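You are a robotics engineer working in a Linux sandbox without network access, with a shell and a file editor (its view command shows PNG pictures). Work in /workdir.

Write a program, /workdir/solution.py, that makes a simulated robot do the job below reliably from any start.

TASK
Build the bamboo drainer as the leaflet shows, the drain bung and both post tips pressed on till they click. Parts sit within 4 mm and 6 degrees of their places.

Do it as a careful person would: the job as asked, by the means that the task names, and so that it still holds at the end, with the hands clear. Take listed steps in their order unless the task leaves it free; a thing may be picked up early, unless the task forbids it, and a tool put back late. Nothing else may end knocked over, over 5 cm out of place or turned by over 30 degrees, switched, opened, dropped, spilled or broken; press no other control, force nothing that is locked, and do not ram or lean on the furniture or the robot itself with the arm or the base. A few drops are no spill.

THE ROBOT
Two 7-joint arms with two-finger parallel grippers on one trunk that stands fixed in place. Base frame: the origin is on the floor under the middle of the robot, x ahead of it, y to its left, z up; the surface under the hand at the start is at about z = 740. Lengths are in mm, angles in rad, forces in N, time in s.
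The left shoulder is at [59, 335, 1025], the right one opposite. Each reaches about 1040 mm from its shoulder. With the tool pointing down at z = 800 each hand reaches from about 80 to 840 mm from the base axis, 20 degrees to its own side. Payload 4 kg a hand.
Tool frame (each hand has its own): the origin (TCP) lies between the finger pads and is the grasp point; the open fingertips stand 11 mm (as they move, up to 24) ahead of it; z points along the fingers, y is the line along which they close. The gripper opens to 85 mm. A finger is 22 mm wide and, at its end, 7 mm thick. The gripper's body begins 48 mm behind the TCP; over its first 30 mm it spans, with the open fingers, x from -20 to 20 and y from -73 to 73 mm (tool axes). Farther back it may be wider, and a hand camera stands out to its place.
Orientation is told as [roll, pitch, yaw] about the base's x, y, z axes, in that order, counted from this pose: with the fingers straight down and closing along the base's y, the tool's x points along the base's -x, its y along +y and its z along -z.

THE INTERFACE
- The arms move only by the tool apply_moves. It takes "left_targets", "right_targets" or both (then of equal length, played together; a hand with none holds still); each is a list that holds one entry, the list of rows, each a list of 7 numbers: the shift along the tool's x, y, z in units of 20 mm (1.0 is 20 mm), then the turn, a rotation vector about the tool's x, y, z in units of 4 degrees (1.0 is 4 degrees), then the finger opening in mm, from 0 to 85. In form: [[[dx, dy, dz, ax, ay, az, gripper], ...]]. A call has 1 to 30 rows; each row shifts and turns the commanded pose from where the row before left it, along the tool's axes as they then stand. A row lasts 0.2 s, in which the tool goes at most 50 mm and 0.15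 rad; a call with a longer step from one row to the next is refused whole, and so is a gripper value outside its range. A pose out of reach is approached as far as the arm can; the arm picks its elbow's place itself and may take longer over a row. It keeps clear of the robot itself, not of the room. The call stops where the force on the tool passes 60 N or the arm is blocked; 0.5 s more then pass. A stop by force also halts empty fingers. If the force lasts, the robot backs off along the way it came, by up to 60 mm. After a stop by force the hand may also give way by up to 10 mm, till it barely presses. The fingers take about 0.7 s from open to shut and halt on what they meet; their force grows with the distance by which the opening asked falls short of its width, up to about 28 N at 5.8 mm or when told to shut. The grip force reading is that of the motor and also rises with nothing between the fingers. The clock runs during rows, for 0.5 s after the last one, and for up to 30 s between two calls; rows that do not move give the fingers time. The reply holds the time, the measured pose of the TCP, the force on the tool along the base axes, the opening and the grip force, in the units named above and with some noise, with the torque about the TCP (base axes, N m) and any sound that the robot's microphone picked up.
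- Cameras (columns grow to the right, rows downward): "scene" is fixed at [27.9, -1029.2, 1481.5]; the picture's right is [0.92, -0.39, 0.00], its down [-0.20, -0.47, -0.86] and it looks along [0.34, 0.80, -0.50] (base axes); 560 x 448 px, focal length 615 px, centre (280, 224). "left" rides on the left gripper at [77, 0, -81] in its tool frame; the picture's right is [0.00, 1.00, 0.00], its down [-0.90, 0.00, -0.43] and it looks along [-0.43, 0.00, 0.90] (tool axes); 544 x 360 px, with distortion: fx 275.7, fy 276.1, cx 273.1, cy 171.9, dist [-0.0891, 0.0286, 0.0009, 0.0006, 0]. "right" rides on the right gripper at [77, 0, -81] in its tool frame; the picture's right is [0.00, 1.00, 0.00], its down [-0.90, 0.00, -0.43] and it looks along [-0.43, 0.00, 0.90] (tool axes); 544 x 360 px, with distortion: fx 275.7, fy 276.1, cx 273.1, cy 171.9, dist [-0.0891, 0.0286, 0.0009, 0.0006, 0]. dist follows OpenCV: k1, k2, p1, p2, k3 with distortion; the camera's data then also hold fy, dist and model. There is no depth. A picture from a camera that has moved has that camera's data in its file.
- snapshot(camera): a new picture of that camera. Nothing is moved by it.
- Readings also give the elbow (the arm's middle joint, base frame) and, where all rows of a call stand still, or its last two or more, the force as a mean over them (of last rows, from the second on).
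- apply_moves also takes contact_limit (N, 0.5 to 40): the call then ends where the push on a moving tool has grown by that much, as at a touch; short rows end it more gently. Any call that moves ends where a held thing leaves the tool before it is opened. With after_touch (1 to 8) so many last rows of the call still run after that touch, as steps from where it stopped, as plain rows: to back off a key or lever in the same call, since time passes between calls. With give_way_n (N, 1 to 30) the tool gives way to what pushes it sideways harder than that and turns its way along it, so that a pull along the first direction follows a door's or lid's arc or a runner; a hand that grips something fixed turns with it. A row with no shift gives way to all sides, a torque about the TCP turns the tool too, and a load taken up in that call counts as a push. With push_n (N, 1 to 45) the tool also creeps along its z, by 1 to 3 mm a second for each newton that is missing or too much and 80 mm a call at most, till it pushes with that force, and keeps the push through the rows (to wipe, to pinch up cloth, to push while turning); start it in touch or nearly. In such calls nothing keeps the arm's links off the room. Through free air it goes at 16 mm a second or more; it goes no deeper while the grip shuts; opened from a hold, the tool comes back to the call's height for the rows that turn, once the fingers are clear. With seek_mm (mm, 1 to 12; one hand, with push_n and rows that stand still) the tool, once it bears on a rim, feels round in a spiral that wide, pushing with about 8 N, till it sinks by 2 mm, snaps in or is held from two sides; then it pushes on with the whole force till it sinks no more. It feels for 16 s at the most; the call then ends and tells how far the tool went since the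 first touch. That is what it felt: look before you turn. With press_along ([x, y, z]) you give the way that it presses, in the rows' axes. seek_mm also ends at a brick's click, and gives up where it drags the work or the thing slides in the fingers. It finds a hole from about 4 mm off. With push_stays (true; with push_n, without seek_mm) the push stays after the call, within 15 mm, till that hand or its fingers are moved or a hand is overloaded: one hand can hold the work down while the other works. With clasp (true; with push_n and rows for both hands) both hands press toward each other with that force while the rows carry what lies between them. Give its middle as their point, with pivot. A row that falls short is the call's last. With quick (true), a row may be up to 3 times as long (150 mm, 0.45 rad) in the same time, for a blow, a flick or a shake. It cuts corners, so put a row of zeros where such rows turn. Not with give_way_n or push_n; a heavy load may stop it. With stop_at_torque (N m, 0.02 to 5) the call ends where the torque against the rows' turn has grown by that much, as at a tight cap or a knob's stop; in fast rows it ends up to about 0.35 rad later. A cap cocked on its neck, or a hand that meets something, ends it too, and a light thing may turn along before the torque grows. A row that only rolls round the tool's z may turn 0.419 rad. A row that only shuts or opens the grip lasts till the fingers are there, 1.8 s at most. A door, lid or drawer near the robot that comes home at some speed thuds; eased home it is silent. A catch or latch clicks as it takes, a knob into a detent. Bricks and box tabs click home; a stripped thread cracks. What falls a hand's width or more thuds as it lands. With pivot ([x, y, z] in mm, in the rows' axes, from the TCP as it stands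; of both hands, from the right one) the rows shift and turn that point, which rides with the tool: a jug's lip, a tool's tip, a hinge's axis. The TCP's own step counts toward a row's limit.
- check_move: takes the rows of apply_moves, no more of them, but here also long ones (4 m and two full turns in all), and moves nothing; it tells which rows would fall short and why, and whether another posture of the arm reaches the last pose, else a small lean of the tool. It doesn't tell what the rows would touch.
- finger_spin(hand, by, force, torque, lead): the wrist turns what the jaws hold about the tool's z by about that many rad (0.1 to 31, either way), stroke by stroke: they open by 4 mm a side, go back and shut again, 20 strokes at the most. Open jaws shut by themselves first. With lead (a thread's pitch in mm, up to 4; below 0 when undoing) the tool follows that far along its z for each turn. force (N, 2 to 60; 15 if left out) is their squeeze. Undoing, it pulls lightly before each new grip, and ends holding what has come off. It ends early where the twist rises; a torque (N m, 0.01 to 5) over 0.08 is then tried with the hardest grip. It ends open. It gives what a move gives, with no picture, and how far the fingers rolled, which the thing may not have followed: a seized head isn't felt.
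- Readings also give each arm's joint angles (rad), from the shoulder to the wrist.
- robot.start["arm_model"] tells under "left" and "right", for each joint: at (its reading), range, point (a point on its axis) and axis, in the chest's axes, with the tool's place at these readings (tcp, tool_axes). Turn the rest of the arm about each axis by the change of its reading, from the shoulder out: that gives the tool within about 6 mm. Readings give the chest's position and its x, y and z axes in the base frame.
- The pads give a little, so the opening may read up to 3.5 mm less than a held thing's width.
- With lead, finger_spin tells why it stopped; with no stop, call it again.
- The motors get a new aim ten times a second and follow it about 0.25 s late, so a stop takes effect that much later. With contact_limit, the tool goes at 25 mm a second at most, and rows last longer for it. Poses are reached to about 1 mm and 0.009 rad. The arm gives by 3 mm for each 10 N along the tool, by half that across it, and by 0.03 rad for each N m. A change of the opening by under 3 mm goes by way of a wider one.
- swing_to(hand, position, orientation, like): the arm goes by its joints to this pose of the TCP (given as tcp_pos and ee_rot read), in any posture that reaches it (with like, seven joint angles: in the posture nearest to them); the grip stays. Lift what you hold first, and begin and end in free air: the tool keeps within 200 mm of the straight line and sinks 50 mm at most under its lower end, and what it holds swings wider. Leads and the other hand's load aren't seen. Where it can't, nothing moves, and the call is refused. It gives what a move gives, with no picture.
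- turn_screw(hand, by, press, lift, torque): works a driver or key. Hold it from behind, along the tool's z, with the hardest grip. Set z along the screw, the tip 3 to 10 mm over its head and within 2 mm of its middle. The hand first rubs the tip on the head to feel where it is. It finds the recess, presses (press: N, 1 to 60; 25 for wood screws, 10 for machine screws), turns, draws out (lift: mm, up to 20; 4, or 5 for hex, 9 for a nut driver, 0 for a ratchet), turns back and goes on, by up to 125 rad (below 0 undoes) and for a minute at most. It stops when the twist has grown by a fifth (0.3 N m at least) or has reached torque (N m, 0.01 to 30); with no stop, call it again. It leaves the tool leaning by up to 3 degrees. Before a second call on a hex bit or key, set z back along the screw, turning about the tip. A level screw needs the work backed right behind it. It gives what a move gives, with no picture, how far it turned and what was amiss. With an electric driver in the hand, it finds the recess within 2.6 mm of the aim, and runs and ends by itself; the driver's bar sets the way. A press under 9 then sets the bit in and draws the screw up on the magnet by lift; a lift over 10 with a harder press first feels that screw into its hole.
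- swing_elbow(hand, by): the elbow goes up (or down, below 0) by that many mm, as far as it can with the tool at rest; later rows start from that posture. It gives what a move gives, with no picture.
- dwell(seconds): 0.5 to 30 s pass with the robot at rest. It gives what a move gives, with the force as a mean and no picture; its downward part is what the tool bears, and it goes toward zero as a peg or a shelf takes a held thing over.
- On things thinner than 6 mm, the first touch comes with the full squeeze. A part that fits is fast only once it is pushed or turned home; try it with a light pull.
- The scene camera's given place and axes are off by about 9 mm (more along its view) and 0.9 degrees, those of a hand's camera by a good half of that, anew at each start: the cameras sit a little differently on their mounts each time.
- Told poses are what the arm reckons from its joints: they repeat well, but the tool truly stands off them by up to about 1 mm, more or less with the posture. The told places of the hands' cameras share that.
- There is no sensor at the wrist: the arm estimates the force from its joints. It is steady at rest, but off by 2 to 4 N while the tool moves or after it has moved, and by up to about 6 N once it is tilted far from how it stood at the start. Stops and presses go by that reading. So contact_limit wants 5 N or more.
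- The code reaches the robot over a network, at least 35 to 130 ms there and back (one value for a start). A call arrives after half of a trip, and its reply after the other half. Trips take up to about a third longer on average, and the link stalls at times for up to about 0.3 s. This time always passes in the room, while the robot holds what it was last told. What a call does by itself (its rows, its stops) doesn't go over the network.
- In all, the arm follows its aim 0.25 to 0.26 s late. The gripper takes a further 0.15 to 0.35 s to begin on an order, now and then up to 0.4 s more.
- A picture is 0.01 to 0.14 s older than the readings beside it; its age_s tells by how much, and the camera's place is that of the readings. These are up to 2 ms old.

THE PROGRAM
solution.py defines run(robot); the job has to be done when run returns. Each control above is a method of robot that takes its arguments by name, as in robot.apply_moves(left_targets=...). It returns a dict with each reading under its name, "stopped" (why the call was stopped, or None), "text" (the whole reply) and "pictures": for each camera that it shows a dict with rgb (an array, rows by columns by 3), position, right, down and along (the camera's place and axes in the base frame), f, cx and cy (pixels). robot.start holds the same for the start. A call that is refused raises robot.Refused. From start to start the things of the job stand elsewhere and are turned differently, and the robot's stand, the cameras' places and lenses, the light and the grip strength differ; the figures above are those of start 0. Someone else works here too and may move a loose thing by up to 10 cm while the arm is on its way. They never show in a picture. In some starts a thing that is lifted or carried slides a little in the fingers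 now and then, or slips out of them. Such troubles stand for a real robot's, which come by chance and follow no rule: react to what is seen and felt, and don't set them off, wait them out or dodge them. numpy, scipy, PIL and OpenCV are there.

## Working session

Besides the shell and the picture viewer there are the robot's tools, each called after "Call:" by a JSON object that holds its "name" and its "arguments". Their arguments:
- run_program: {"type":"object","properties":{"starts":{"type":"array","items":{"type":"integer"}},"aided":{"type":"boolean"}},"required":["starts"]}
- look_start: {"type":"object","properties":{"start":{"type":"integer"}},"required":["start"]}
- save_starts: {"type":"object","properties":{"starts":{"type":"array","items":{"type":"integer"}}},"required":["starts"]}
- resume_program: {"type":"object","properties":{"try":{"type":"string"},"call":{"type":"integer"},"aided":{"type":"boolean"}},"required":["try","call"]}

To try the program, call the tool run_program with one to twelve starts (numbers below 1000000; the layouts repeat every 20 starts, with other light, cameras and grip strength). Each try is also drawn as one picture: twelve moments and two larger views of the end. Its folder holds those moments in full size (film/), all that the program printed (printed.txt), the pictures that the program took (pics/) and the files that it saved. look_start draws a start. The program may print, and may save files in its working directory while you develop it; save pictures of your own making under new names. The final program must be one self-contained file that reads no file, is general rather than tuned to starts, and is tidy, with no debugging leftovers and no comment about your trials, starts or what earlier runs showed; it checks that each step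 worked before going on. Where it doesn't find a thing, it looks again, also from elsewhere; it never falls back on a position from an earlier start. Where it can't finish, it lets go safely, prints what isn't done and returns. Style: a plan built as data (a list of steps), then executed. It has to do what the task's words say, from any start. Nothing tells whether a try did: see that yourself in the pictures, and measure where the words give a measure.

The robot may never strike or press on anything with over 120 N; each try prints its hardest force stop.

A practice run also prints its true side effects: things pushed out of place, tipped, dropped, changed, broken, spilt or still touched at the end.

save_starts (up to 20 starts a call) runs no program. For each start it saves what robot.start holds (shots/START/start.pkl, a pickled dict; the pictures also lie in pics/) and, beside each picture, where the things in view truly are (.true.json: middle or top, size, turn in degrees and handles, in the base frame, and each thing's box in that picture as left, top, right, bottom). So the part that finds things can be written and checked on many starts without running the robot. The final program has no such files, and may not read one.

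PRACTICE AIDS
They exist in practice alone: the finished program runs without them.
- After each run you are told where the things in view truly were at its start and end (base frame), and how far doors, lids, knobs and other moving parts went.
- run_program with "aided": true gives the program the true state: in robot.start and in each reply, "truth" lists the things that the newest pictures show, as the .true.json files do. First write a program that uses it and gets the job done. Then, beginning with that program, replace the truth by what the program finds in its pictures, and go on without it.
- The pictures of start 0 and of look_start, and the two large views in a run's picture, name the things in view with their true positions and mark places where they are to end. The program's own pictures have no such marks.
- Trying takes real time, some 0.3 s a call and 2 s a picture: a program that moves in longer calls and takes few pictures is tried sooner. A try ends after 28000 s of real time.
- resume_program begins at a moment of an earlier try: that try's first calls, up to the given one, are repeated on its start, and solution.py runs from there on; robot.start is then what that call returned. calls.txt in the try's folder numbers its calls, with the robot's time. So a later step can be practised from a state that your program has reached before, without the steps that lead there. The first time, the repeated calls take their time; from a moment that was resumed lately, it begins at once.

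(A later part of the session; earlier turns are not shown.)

```bash
cd /workdir && ls && wc -l src/*.py && cat build.py devlog.py
```

```text
__pycache__
ba.py
build.py
devlog.py
ed.py
lg
lib0.py
off.py
pics
q.py
rep.py
runs
shots
solution.py
src
start0
t_cal.py
t_dims.py
t_dims2.py
t_find.py
t_find2.py
t_held.py
t_held2.py
t_par.py
t_plan.py
t_turn.py
tmp
util.py
  118 src/a_geom.py
  120 src/b_kit.py
  259 src/c_view.py
  301 src/d_find.py
  138 src/e_arm.py
  160 src/f_plan.py
  486 src/g_job.py
 1582 total
"""build.py [final] [only=regex] [resume=RUN:CALL] [extra=file]"""
import sys, glob, pickle, base64, re
a = dict(x.split('=', 1) if '=' in x else (x, 1) for x in sys.argv[1:])
src = ''.join(open(f).read() for f in sorted(glob.glob('/workdir/src/*.py')))
if 'final' in a:
    src = ''.join(l for l in src.splitlines(True) if not l.rstrip().endswith('# dbg'))
    src = re.sub(r'\n\n\n+( +)', r'\n\n\1', src)
else:
    dev = {k: a[k] for k in ('only',) if k in a}
    if 'calls' in a: dev['calls'] = int(a['calls'])
    if 'resume' in a:
        run, n = a['resume'].split(':'); n = int(n)
        N = pickle.load(open(f'runs/{run}/notes.pkl', 'rb'))
        st = N['cps'].get(n) or [x for x in N['notes'] if x['n'] <= n][-1]['state']
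        first = pickle.load(open('shots/0/start.pkl', 'rb'))
        for p in first['pictures'].values(): del p['rgb']
        dev.update(n=n, state=base64.b64encode(pickle.dumps((st, first))).decode())
    src += f'\n_DEV = {dev!r}\n' + open('devlog.py').read() + (open(a['extra']).read() if 'extra' in a else '')
compile(src, 'solution.py', 'exec')
open('/workdir/solution.py', 'w').write(src); print(len(src.splitlines()), 'lines')


# ---- practice only: record every call and reply
import pickle as _pk, traceback as _tb, sys as _sys, base64 as _b64, re as _re, time as _time
class _Rec:
    def __init__(s, r):
        s._r = r; s.start = r.start; s.Refused = r.Refused; s.log = [('start', {}, s._slim(r.start))]
    def _slim(s, d):
        d = dict(d); d['pictures'] = {k: {a: b for a, b in v.items() if a != 'rgb'} for k, v in (d.get('pictures') or {}).items()}
        return d
    def __getattr__(s, n):
        def f(**k):
            if len(s.log) > _DEV.get('calls', 900): raise RuntimeError('call budget')
            d = getattr(s._r, n)(**k); s.log.append((n, k, s._slim(d))); _S['n'] = len(s.log)-1+_S['n0']
            if 't' in d: _S['t'] = d['t']
            if 'truth' in d: _S['truth'] = d['truth']
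            return d
        return f
_S = {'n': 0, 'n0': 0, 't': 0, 'f': None, 'notes': [], 'cps': {}}
def dbg(*a):
    with np.printoptions(precision=2, suppress=True, linewidth=200):
        print(f"[{_S['n']} {_S['t']:.0f}s]", *[round(float(x), 2) if isinstance(x, (float, np.floating)) else x for x in a], file=_S['f'] or _sys.stdout, flush=True)
def extra(reply):
    return ' | '.join(l[:200] for l in reply['text'].split('\n') if l and not _re.match(r'(left[_ ]|right[_ ]|t:|chest|stopped in row.*changed by as much)', l))[:400]
def _pp(p): return (p.p.tolist(), p.R.tolist())
def _up(t): return Pose(t[0], np.array(t[1]))
def note(what, kind, view, pose, before, quality, frame=None):
    frame = frame or Pose(before.p)
    d = frame.inverse() @ pose @ before.inverse() @ frame
    dbg('  ', what, kind, 'q', quality, 'd', d.p, Rotation.from_matrix(d.R).as_rotvec()/DEG, 'at', pose.p.round(1))
    _S['notes'].append(dict(n=_S['n'], what=what, kind=kind, pose=_pp(pose), before=_pp(before), q=quality, state=_state(_S['job'])))
def _state(job):
    def ref(h): return None if h is None else h.name if isinstance(h, Arm) else job.things.index(h)
    return dict(arms=[(a.name, _pp(a.mount), a.offset.tolist(), a.cast.tolist(), a.asked) for a in job.arms],
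                things=[(t.kind, _pp(t.local), ref(t.host)) for t in job.things], built={k: ref(t) for k, t in job.built.items()},
                lost=[bool(t.lost) for t in job.things], ground=job.ground.astype(np.int16).tobytes())
def _restore(job, st):
    job.arms.sort(key=lambda a: a.name != st['arms'][0][0])
    for a, (n, m, o, c, asked) in zip(job.arms, st['arms']): a.mount, a.offset, a.cast, a.asked = _up(m), np.array(o), np.array(c), asked
    job.things[:] = [Thing(k, _up(p)) for k, p, h in st['things']]
    for t, (k, p, h) in zip(job.things, st['things']):
        t.host = None if h is None else job.things[h] if isinstance(h, int) else next(a for a in job.arms if a.name == h)
    for t, l in zip(job.things, st.get('lost', [])): t.lost = l
    job.ground = np.frombuffer(st['ground'], np.int16).reshape(-1, 3).astype(float)
    job.built.clear(); job.built.update({k: job.things[i] for k, i in st['built'].items()})
def checkpoint(job):
    _S['cps'][_S['n']] = _state(job); dbg('checkpoint', _S['n'], 'cpu', _time.process_time())
def dev_skip(job, s):
    skip = s.name in job.built or not _re.search(_DEV.get('only', ''), s.name) or s.host != 'base' and s.host not in job.built
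    if not skip: checkpoint(job)
    return skip
_run = run
_init = Job.__init__
def _init2(self, robot):
    _init(self, robot); _S['job'] = self
Job.__init__ = _init2
def run(robot):
    rec = _Rec(robot); _S['f'] = open('log.txt', 'w')
    if 'state' in _DEV:
        st, first = _pk.loads(_b64.b64decode(_DEV['state'])); _S['n0'] = _S['n'] = _DEV['n']
        for p in first['pictures'].values(): p['rgb'] = np.zeros((9, 9, 3))
        rec.start = {**first, **robot.start, 'pictures': first['pictures']}
        rec.start.update({k: v for k, v in rec.dwell(seconds=0.5).items() if k != 'pictures'})
        Job.survey = lambda job: _restore(job, st)
    try:
        _run(rec)
    except Exception:
        _tb.print_exc(file=_S['f']); print('CRASH', _tb.format_exc()[-600:])
    finally:
        _pk.dump(rec.log, open('calls.pkl', 'wb')); _pk.dump({k: _S[k] for k in ('notes', 'cps', 'n0')}, open('notes.pkl', 'wb')); _S['f'].close()
```

```bash
cd /workdir && cat src/a_geom.py src/b_kit.py
```

```text
"""Builds the bamboo drainer as its leaflet shows.

The hand cameras find the parts by fitting their shapes to the edges in the pictures. Each part is
then picked, measured in the fingers, set into its place by touch, and checked.
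Lengths are in mm, angles in rad, forces in N.
"""
import re
from contextlib import suppress
from copy import copy
from dataclasses import dataclass
from functools import lru_cache
from itertools import product

import cv2
import numpy as np
from scipy.optimize import least_squares
from scipy.spatial import ConvexHull, cKDTree
from scipy.spatial.transform import Rotation

DEG = np.pi / 180
X, Y, Z = np.eye(3)
TABLE = 740.0


# ---------------------------------------------------------------- geometry

def turn(vector):
    return Rotation.from_rotvec(vector).as_matrix()


def unit(v):
    return v / np.maximum(np.linalg.norm(v, axis=-1, keepdims=True), 1e-9)


def wrap(angle, period=2 * np.pi):
    return (angle + period / 2) % period - period / 2


def flat(v):
    """The length of a vector as seen from above."""
    return float(np.hypot(v[0], v[1]))


class Pose:
    def __init__(self, p=(0, 0, 0), R=np.eye(3)):
        self.p, self.R = np.array(p, float), R

    def __matmul__(self, other):
        return Pose(self(other.p), self.R @ other.R)

    def __call__(self, points):
        return np.asarray(points, float) @ self.R.T + self.p

    def inverse(self):
        return Pose(-self.R.T @ self.p, self.R.T)

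    def shifted(self, by):
        return Pose(self.p + by, self.R)

    def raised(self, z):
        """This pose at that height, unless it is higher."""
        return self.shifted(max(z - self.p[2], 0) * Z)

    @property
    def yaw(self):
        return np.arctan2(self.R[1, 0], self.R[0, 0])

    @property
    def tilt(self):
        return np.arccos(np.clip(self.R[2, 2], -1, 1))


def level(x, y, z, yaw=0.0):
    return Pose((x, y, z), turn(yaw * Z))


def circle(r, z, x=0.0, y=0.0, n=40):
    a = np.linspace(0, 2 * np.pi, n, endpoint=False)
    return np.stack([x + r * np.cos(a), y + r * np.sin(a), np.full(n, float(z))], 1)


def lathe(*profile, x=0.0, y=0.0):
    return np.concatenate([circle(r, z, x, y) for r, z in profile])


def box(xs, ys, zs):
    return np.array(list(product(xs, ys, zs)), float)


def filled(pieces, spacing):
    """Points that fill these convex pieces."""
    clouds = []
    for piece in pieces:
        lines = [np.linspace(a, b, int(np.ceil((b - a) / spacing)) + 1) for a, b in zip(piece.min(0), piece.max(0))]
        grid = np.stack(np.meshgrid(*lines), -1).reshape(-1, 3)
        faces = np.unique(ConvexHull(piece).equations.round(5), axis=0)
        heights = grid @ faces[:, :3].T + faces[:, 3]
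        outside = np.maximum(heights.max(1), 0)
        clouds.append((grid - outside[:, None] * faces[heights.argmax(1), :3])[outside < spacing / 2])
    return np.concatenate(clouds)


class Clutter:
    """Things that may be in the way of the hand or of a sight line."""

    def __init__(self, clouds):
        self.tree = cKDTree(np.concatenate([np.zeros((1, 3))] + clouds), balanced_tree=False)

    def gaps(self, points, limit):
        return np.minimum(self.tree.query(points, distance_upper_bound=limit)[0], limit)

    def leaves_room(self, points):
        """Whether a thing that fills these points can be there, and is not one of these things."""
        return (self.gaps(points, 3.0) < 3.0).mean() < 0.35

    def hides(self, eye, points):
        trail = points[:, None] + unit(eye - points)[:, None] * np.arange(6, 170, 4.0)[:, None]
        return (self.gaps(trail, 3.2) < 3.2).any(1)


# ---------------------------------------------------------------- the kit

FLOOR = 5.0
DRAIN = (-35.0, 0.0)
RING = (108.0, 56.0)
SOCKETS = [(108.0, -12.0), (108.0, -68.0)]
RAIL_SEATS = [(-35.0, 55.0), (-35.0, -55.0)]
STUD_HOLES = [-60.0, 60.0]
PEG_HOLES = [80.0, 40.0, 0.0, -40.0, -80.0]
RACK_SLOTS = ([("peg", (x, y, 5)) for x in (63, 21, -21, -63, -105) for y in (-22, 22)]
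              + [("post", (105, y, 5)) for y in (-22, 22)])


@dataclass(frozen=True)
class Part:
    """How a kind of part is held and fitted. Heights count from its foot."""
    width: float            # between the pads
    low: float              # the height of the fingertips
    top: float
    depth: float            # how far it goes into, or over, what takes it
    sure: float             # the share of its outline that has to lie on edges
    clicks: bool = False
    period: float = 0.0     # the turn after which it looks the same; 0 if it is round


PARTS = {
    "bung": Part(14, 13, 26, depth=7, sure=0.68, clicks=True),
    "rail": Part(24, 5, 22, depth=16, sure=0.55, period=np.pi),
    "peg": Part(12, 60, 90, depth=22, sure=0.42),
    "cup": Part(58.6, 59, 88, depth=12, sure=0.55),
    "divider": Part(15, 90, 108, depth=84, sure=0.55, period=np.pi / 2),
    "post": Part(12, 95, 125, depth=22, sure=0.55),
    "tip": Part(22, 4, 20, depth=12, sure=0.65, clicks=True),
}


@dataclass(frozen=True)
class Fallen:
    """How a kind of part lies after a fall, and how it is then held. Angles are in degrees."""
    width: float
    holds: tuple            # the places along it for the pads
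    tilts: tuple            # in which it rests on a level surface
    slopes: tuple = (0,)    # with one end on something else
    settles: float = 0.0    # the tilt from which it falls onto its foot
    reversible: bool = False


FALLEN = {
    "bung": Fallen(26, (8.5,), (0, 55, 110, 180), settles=20),
    "rail": Fallen(23, (0, 30, -30, 60, -60), (0, 90), (0, 6, 12), settles=28, reversible=True),
    "peg": Fallen(12, (76, 60, 45), (0, 90), (0, 14, 28, 45), reversible=True),
    "cup": Fallen(58.6, (70, 44), (0, 90, 180), (0, -10, 10)),
    "divider": Fallen(15, (100,), (0, 90), (0, -10, 10)),
    "post": Fallen(12, (110, 86, 62), (0, 90), (0, 11, 23, 38), reversible=True),
    "tip": Fallen(22, (10,), (0, 90, 180), settles=15),
}


def vane(axis):
    across = np.cross(Z, axis)
    return np.array([s * r * axis + t * across + z * Z
                     for r, z in ((24.5, 0), (24.5, 80), (7, 88)) for s in (-1, 1) for t in (-1.4, 1.4)])


def on_leaflet(ys, heights, depths=(0,)):
    """A patch of the leaning leaflet, whose origin lies under its picture of the drainer from above."""
    return Pose((-23, 129, 0), turn(30 * DEG * Y))(box(depths, ys, heights))


# A shape is a list of (tone, convex pieces), with its foot at z = 0. The first entry is the thing's
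# body; the others are marks on it. The tone tells the inside of the outline from the outside.
# A level mark faces up, unless it lies at the foot.
SHAPES = {
    "base": [
        ("teal", [np.concatenate([lathe((12, 4), (12, 12), x=x, y=y) for x in (-138, 138) for y in (-88, 88)])]),
        ("dark", [circle(6.25, 26.7, *at) for at in SOCKETS] + [circle(8.4, 11.4, *DRAIN), circle(29.7, 16.6, *RING)]),
        ("light", [circle(10.9, 27, *at) for at in SOCKETS] + [circle(12.8, 11.8, *DRAIN), circle(33, 17, *RING)]),
        ("any", [lathe((3.6, FLOOR), (3.6, 20.5), x=x + along, y=y) for x, y in RAIL_SEATS for along in STUD_HOLES])],
    "rail": [
        ("wood", [box((-97, 97), (-12, 12), (0, 22))]),
        ("dark", [circle(r, z, x) for r, xs in ((5.95, PEG_HOLES), (4.15, STUD_HOLES)) for x in xs for z in (0, 22)])],
    "peg": [("wood", [lathe((4.8, 0), (6, 1.3), (6, 88.7), (4.8, 90))])],
    "post": [("any", [lathe((4.8, 0), (6, 1.3), (6, 123.7), (4.8, 125))])],
    "tip": [("orange", [lathe((10.2, 0), (10.9, 0.9), (10.9, 18), (8.8, 20))]), ("dark", [circle(6.3, 0)])],
    "bung": [("dark", [lathe((8, 0), (8, 7)), lathe((13, 7.2), (13, 8.8), (11.5, 10)),
                       lathe((6.9, 10), (6.9, 24.2), (5.1, 26))])],
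    "cup": [("any", [lathe((28.8, 0), (29, 88))]), ("dark", [circle(25.7, 88)]), ("any", [circle(29, 88)])],
    "divider": [("teal", [vane(X), vane(Y), lathe((7.6, 84), (7.6, 106.3), (6, 108))])],
    "rack": [("dark", [box((-127, 127), (-42, 42), (0, 24.5))])],
    "leaflet": [("any", [on_leaflet((-210, 210), (0, 297), (0, 2))]), ("dark", [on_leaflet((-180, -78), (12, 81))])],
}

# In the shade between the fingers, colours hardly show.
HELD = {kind: [("any", shape[0][1])] + shape[1:] for kind, shape in SHAPES.items()}

# A fallen divider may lie on the base, which has its colour.
ANYWHERE = {**SHAPES, "divider": HELD["divider"]}

# A peg in a rail has wood around it. Of a divider in its cup, only the top shows.
SEATED = {**SHAPES, "peg": HELD["peg"], "divider": [("any", SHAPES["divider"][0][1][2:] + [
    level(0, 0, 0, yaw)([(r, t, z) for r, z in ((24.5, 80), (7, 88)) for t in (-1.4, 1.4)])
    for yaw in np.r_[0:360:90] * DEG])]}


@lru_cache(None)
def bulk(kind):
    """Points that fill a thing of this kind."""
    pieces = SHAPES[kind][0][1]
    if kind == "base":
        pieces = ([box((-150, 150), (s * 96, s * 100), (FLOOR, 12)) for s in (-1, 1)]
                  + [box((s * 146, s * 150), (-100, 100), (FLOOR, 12)) for s in (-1, 1)]
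                  + [lathe((11, FLOOR), (11, 27), x=x, y=y) for x, y in SOCKETS] + SHAPES[kind][3][1])
        return np.concatenate([filled(pieces, 4.0), circle(31.5, 16, *RING), circle(31.5, 11, *RING)])
    if kind == "leaflet":
        beside = [on_leaflet((210, 600), (0, 297), (0, 2)), on_leaflet((-600, -420), (0, 297), (0, 2))]
        wall = box((152, 156), (-500, 700), (0, 500))
        return np.concatenate([filled(pieces, 4.0), filled(beside + [wall], 10.0)])
    return filled(pieces, 4.0)
```

```bash
cd /workdir && cat src/e_arm.py src/f_plan.py
```

```text
# ---------------------------------------------------------------- the arms

DOWN = np.diag([-1.0, 1.0, -1.0])
TOUCH = 7.0
UPPER_ARM, FOREARM, HAND = 420.0, 314.0, 310.0


class Trouble(Exception):
    """Something did not go as it should."""


def facing(yaw, lean=0.0):
    """The axes of a tool that points down, leaning about the line along which it closes."""
    return turn(yaw * Z) @ turn(lean * Y) @ DOWN


class Arm:
    def __init__(self, robot, name):
        self.robot, self.name, self.reply = robot, name, robot.start
        self.side = 1 if name == "left" else -1
        self.shoulder = np.add(robot.start["chest position"], robot.start["arm_model"][name]["point"][1])
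        self.offset = np.zeros(3)
        self.asked, self.clicks, self.shunned = 85.0, 0, []
        picture = robot.start["pictures"][name]
        axes = np.array([picture[axis] for axis in ("right", "down", "along")]).T
        self.mount = self.pose.inverse() @ Pose(picture["position"], Rotation.from_matrix(axes).as_matrix())
        self.cast = colour_cast(picture["rgb"])

    def reading(self, name):
        return np.array(self.reply[f"{self.name}_{name}"], float)

    @property
    def pose(self):
        axes = Rotation.from_euler("xyz", self.reading("ee_rot")).as_matrix() @ DOWN
        return Pose(self.reading("tcp_pos") + self.offset, axes)

    @property
    def opening(self):
        return float(self.reading("opening"))

    def wrist(self, pose):
        return pose(-HAND * Z) - self.shoulder

    def bearing(self, pose):
        return np.arctan2(*self.wrist(pose)[1::-1])

    def middle_yaw(self, pose):
        """The tool's yaw at which the last joint is in the middle of its range."""
        return self.bearing(pose) + self.side * 160 * DEG

    def angles(self, pose, last_joint=0.0):
        """Roll, pitch and yaw, with as many full turns in the yaw as fit the last joint."""
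        roll, pitch, yaw = Rotation.from_matrix(pose.R @ DOWN).as_euler("xyz")
        near = self.middle_yaw(pose) - self.side * last_joint
        return np.array([roll, pitch, near + wrap(yaw - near)])

    def strain(self, pose):
        """How awkward a pose is with the elbow up: under 1 is easy, over 10 is at the arm's limits."""
        wrist, slant = self.wrist(pose), 180 - pose.tilt / DEG
        span = np.linalg.norm(wrist)
        dip = np.arccos(np.clip((span ** 2 + FOREARM ** 2 - UPPER_ARM ** 2) / (2 * span * FOREARM), -1, 1))
        forearm = turn(self.bearing(pose) * Z) @ turn((dip - np.arcsin(wrist[2] / span)) * Y)
        ahead, _, up = forearm.T @ pose.R[:, 2]
        twist = self.side * (self.angles(pose)[2] - self.middle_yaw(pose)) / DEG
        beyond = [max(285 - span, span - 690) / 12,
                  (abs(twist) + 0.8 * max(slant - 21, 0) - 150) / 7,
                  max(np.arccos(ahead) / DEG - 98, 15 - np.arctan2(-up, ahead) / DEG) / 5,
                  (slant - 35) / 14,
                  (-self.side * min(pose.p[1], wrist[1] + self.shoulder[1]) - 180) / 40]
        failed = any(flat(pose.p - bad.p) < 25 and np.abs(pose.R - bad.R).max() < 0.3 for bad in self.shunned)
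        return (np.maximum(beyond, 0) ** 2).sum() + abs(twist + 100) / 150 + 8 * failed

    def way(self, goal, pace):
        """The poses from here to a goal, this far apart at most."""
        start = self.pose
        begin, end = self.angles(start, self.reading("joint angles")[6]), self.angles(goal)
        count = 1 + int(max(np.linalg.norm(goal.p - start.p) / pace, np.abs(end - begin).sum() / 0.14))
        return [Pose(start.p + share * (goal.p - start.p),
                     Rotation.from_euler("xyz", begin + share * (end - begin)).as_matrix() @ DOWN)
                for share in np.linspace(0, 1, count + 1)]

    def play(self, rows, **options):
        """Sends rows of shifts and turns; gives the reason of a stop, if there was one."""
        rows = [[*map(float, row), self.asked] for row in rows]
        for first in range(0, len(rows), 30):
            try:
                self.reply = self.robot.apply_moves(**{f"{self.name}_targets": [rows[first:first + 30]]}, **options)
            except self.robot.Refused as why:
                raise Trouble(f"a move was refused ({why})") from why
            self.clicks += bool(re.search(r"heard:.*(snap|click)", self.reply["text"]))
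            if extra(self.reply): dbg("   reply:", extra(self.reply))  # dbg
            if "left the tool" in (self.reply["stopped"] or ""):
                raise Trouble("the part slipped out of the fingers")
            if self.reply["stopped"]:
                return self.reply["stopped"]
        return None

    def move(self, goal, pace=40.0, **options):
        way = self.way(goal, pace)
        steps = [here.inverse() @ there for here, there in zip(way, way[1:])]
        rows = [np.r_[step.p / 20, Rotation.from_matrix(step.R).as_rotvec() / (4 * DEG)] for step in steps]
        return self.play(rows, **options)

    def go(self, goal, pace=40.0, **options):
        """Moves through what should be free air."""
        stop = self.move(goal, pace, **options)
        if stop or np.linalg.norm(self.pose.p - goal.p) > 15:
            self.shunned.append(goal)
            raise Trouble(f"the {self.name} hand did not arrive ({(stop or 'out of reach').split(';')[0]})")

    def grip(self, opening):
        self.asked = float(min(opening, 85))
        self.play([np.zeros(6)] * 2)

    def press(self, force, **options):
        """Pushes down for a moment and eases off again; tells whether the tool was felt to sink in."""
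        along = [float(value) for value in self.pose.R.T @ -Z]
        stop = self.play([np.zeros(6)] * 8, push_n=force, press_along=along, **options)
        dbg("   pressed", self.pose.p, self.reading("contact_force"))  # dbg
        self.ease()
        return "sank" in (stop or "")

    def ease(self):
        """Takes back the arm's spring, till the tool hardly presses down."""
        for _ in range(4):
            push = self.reading("contact_force")[2]
            if push < 5:
                break
            self.move(self.pose.shifted(0.5 * push * Z), 5)

    def rise(self, by):
        self.go(self.pose.shifted(by * Z), 10)

    def look(self):
        picture = self.robot.snapshot(camera=self.name)["pictures"][self.name]
        return View(picture, self.pose, self.opening, self.mount, self.cast)


# ---------------------------------------------------------------- the plan

@dataclass(frozen=True)
class Step:
    """Set a part of this kind on its host, with its foot at this place in the host's frame."""
    name: str
    kind: str
    host: str
    seat: tuple


RAILS = ["cup-side rail", "other rail"]
PLAN = [
    Step("drain bung", "bung", "base", (*DRAIN, FLOOR)),
    *[Step(rail, "rail", "base", (*at, FLOOR)) for rail, at in zip(RAILS, RAIL_SEATS)],
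    *[Step(f"peg {i} of the {rail}", "peg", rail, (x, 0, 0)) for rail in RAILS for i, x in enumerate(PEG_HOLES, 1)],
    Step("cup", "cup", "base", (*RING, FLOOR)),
    Step("divider", "divider", "cup", (0, 0, 4)),
    *[Step(f"post {i}", "post", "base", (*at, FLOOR)) for i, at in enumerate(SOCKETS, 1)],
    *[Step(f"tip of post {i}", "tip", f"post {i}", (0, 0, 113)) for i in (1, 2)],
]


# ---------------------------------------------------------------- choosing how to hold a part

def opening_for(width):
    return min(width + 16, 85)


@lru_cache(None)
def hand_body(opening):
    """Points that fill the fingers, and points that fill the palm, the wrist and the camera."""
    rest = [box((-20, 20), (-38, 38), (-78, -48)), lathe((42, -78), (48, -190), (48, -HAND)),
            box((35, 108), (-24, 24), (-115, -68))]
    return filled(finger_pieces(opening), 8.0), filled(rest, 14.0)


def lowest_finger(tool, width):
    return min(tool(np.concatenate(finger_pieces(opening)))[:, 2].min() for opening in (width, opening_for(width)))


def crowding(tool, width, clutter):
    """How little room the hand has around a thing of this width: 0 is plenty, 30 is a touch."""
    fingers, rest = map(tool, hand_body(opening_for(width)))
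    rooms = clutter.gaps(fingers, 15).min() / 15, min(clutter.gaps(rest, 26).min(), rest[:, 2].min() - TABLE) / 26
    return sum(30 * (1 - room) ** 3 for room in rooms)


def easiest(arm, options, grips, width, clutter, limit, watch=None):
    """Of these poses of a part, the one that suits some grips best and leaves some points in sight, as (cost, pose)."""
    strains = [max(arm.strain((option @ grip).shifted(rise * Z)) for grip in grips for rise in (0, 110))
               for option in options]
    best = (limit, options[0])
    for i in np.argsort(strains):
        if strains[i] < best[0]:
            tools = [options[i] @ grip for grip in grips]
            hidden = 0 if watch is None else clutter.hides(tools[0](arm.mount.p) + 40 * Z, watch).mean()
            cost = strains[i] + max(crowding(tool, width, clutter) for tool in tools) + 2 * hidden
            best = min(best, (cost, options[i]), key=lambda option: option[0])
    return best


def easiest_turn(arm, kind, pose, grasp, clutter, limit=np.inf):
    """Of the poses in which a part looks the same, the one that suits this grasp best, as (cost, pose)."""
    part = PARTS[kind]
    options = [pose @ level(0, 0, 0, yaw) for yaw in np.arange(0, 6.28, part.period or 15 * DEG)]
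    return easiest(arm, options, [grasp], part.width, clutter, limit, pose(circle(8, part.depth + 8, n=6)))


def easiest_spot(arm, kind, axes, grasp, width, spots, clutter, limit=np.inf):
    """Where to put a part down that has these axes, but for its yaw, as (cost, pose).

    One that is put down lying needs room for the hand to take it again, leaning over its top."""
    pose, grips = Pose(R=axes), [grasp]
    bottom = min(pose(bulk(kind))[:, 2].min(), lowest_finger(pose @ grasp, width) - 1.5)
    pose = pose.shifted(-np.r_[pose(middle(kind))[:2], bottom])
    if crowding((pose @ grasp).shifted((TABLE + FLOOR) * Z), width, Clutter([])) > limit:
        return limit, pose
    if pose.tilt > 45 * DEG and kind != "rail":
        leaning = Pose(pose(PARTS[kind].top * Z), facing(np.arctan2(axes[1, 2], axes[0, 2]), 50 * DEG))
        grips.append(pose.inverse() @ leaning @ Pose(-20 * Z))
    options = [level(*spot, yaw) @ pose for spot in spots for yaw in np.r_[0:360:30] * DEG]
    roomy = [option for option in options if clutter.gaps(option(bulk(kind)[::23]), 8).min() == 8]
    return easiest(arm, roomy or options, grips, width, clutter, limit)


def grasps(kind):
    """The ways to hold an upright part, as (cost, the tool's pose in the part's frame), the plainest first."""
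    part, found = PARTS[kind], []
    height = (part.low + part.top) / 2
    twists = np.r_[0:90:15] * DEG if kind == "divider" else [np.pi / 2 * (kind != "rail")]
    offsets = (0, -20, 20, -40, 40, -60, 60) if kind == "rail" else [0]
    for lean, twist, offset in product(np.r_[-21:22:7] * DEG, twists, offsets):
        pads = Pose((offset, 0, height + 9 * abs(lean)), facing(twist, lean))
        tool = pads @ Pose((0, 0, height - part.low - reach_of_fingers(part.width)))
        found.append((12 * abs(lean) + abs(offset) / 30, tool))
    return sorted(found, key=lambda grasp: grasp[0])


def choose_grasp(arms, kind, pose, seat, clutter):
    """The arm and the tool's pose with which a part is best taken from its pose to its seat."""
    lowest, choice = np.inf, None
    for (cost, grasp), arm in product(grasps(kind), arms):
        cost += 0.3 * arms.index(arm)
        if cost < lowest:
            taking, turned = easiest_turn(arm, kind, pose, grasp, clutter, lowest - cost)
            cost += taking + easiest_turn(arm, kind, seat, grasp, clutter, lowest - cost - taking + 0.01)[0]
            if cost < lowest:
                lowest, choice = cost, (arm, turned @ grasp)
    dbg("  grasp", kind, choice[0].name, lowest, choice[1].p, choice[0].angles(choice[1]) / DEG)  # dbg
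    return choice


def side_grasps(kind, pose):
    """The tool's poses in which the fingers close across a fallen part."""
    fallen, bed = FALLEN[kind], max(pose(bulk(kind))[:, 2].min(), TABLE)
    if kind == "rail":
        length, lines = X, [min(pose.R.T[1:], key=lambda axis: abs(axis[2]))]
    elif pose.tilt > 165 * DEG:
        length, lines = Z, circle(1, 0, n=8)[:4]
    else:
        length, lines = Z, [unit(np.cross(Z, pose.R[:, 2]))]
    for line, side, lean, hold in product(lines, (-1, 1), np.r_[-60:61:7.5] * DEG, fallen.holds):
        ahead = unit(np.cross(Z, side * line))
        axes = np.c_[ahead, side * line, np.cross(ahead, side * line)] @ turn(lean * Y)
        pads = Pose(pose(hold * length + middle(kind) * (1 - length)), axes)
        tool = pads @ Pose((max(5, fallen.width / 5) - reach_of_fingers(fallen.width)) * Z)
        yield tool.shifted(max(bed + 1.5 - lowest_finger(tool, fallen.width), 0) * Z)


def turnings(kind, pose, tool):
    """The axes that a fallen part in this grasp may be put down with, as (cost, axes): upright, or on the way there."""
    fallen, tilt = FALLEN[kind], pose.tilt / DEG
    if tilt > 165:
        hinge, goals = tool.R[:, 1], [(0, 100), (0, 260), (15, 180)]
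    else:
        stays = min(fallen.tilts, key=lambda rest: abs(rest - tilt))
        hinge, goals = unit(np.cross(pose.R[:, 2], Z)), [(0, 0), (2, min(fallen.settles, tilt)), (15, stays)]
    return [(cost, turn((tilt - goal) * DEG * hinge) @ pose.R) for cost, goal in goals]


def choose_turning(arms, kind, lying, spots, clutter):
    """How to bring a fallen part nearer to upright: the arm, and the tool's poses for taking and putting it down."""
    width, plans = FALLEN[kind].width, []
    for pose in [lying, end_for_end(kind, lying)][:1 + FALLEN[kind].reversible]:
        for tool in side_grasps(kind, pose):
            room = crowding(tool, width, clutter)
            plans += [(room + arm.strain(tool) + cost, arm, pose, tool, axes)
                      for arm in arms for cost, axes in turnings(kind, pose, tool)]
    lowest, choice = np.inf, None
    for cost, arm, pose, tool, axes in sorted(plans, key=lambda plan: plan[0]):
        grasp = pose.inverse() @ tool
        if cost < lowest - 1 and (Pose(R=axes) @ grasp).tilt > 114 * DEG:
            putting, goal = easiest_spot(arm, kind, axes, grasp, width, spots, clutter, lowest - cost + 0.01)
            if cost + putting < lowest:
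                lowest, choice = cost + putting, (arm, tool, goal @ grasp)
    dbg("  turning", kind, choice[0].name, lowest, *[x for t in choice[1:] for x in (t.p.round(), (choice[0].angles(t) / DEG).round())])  # dbg
    return choice
```

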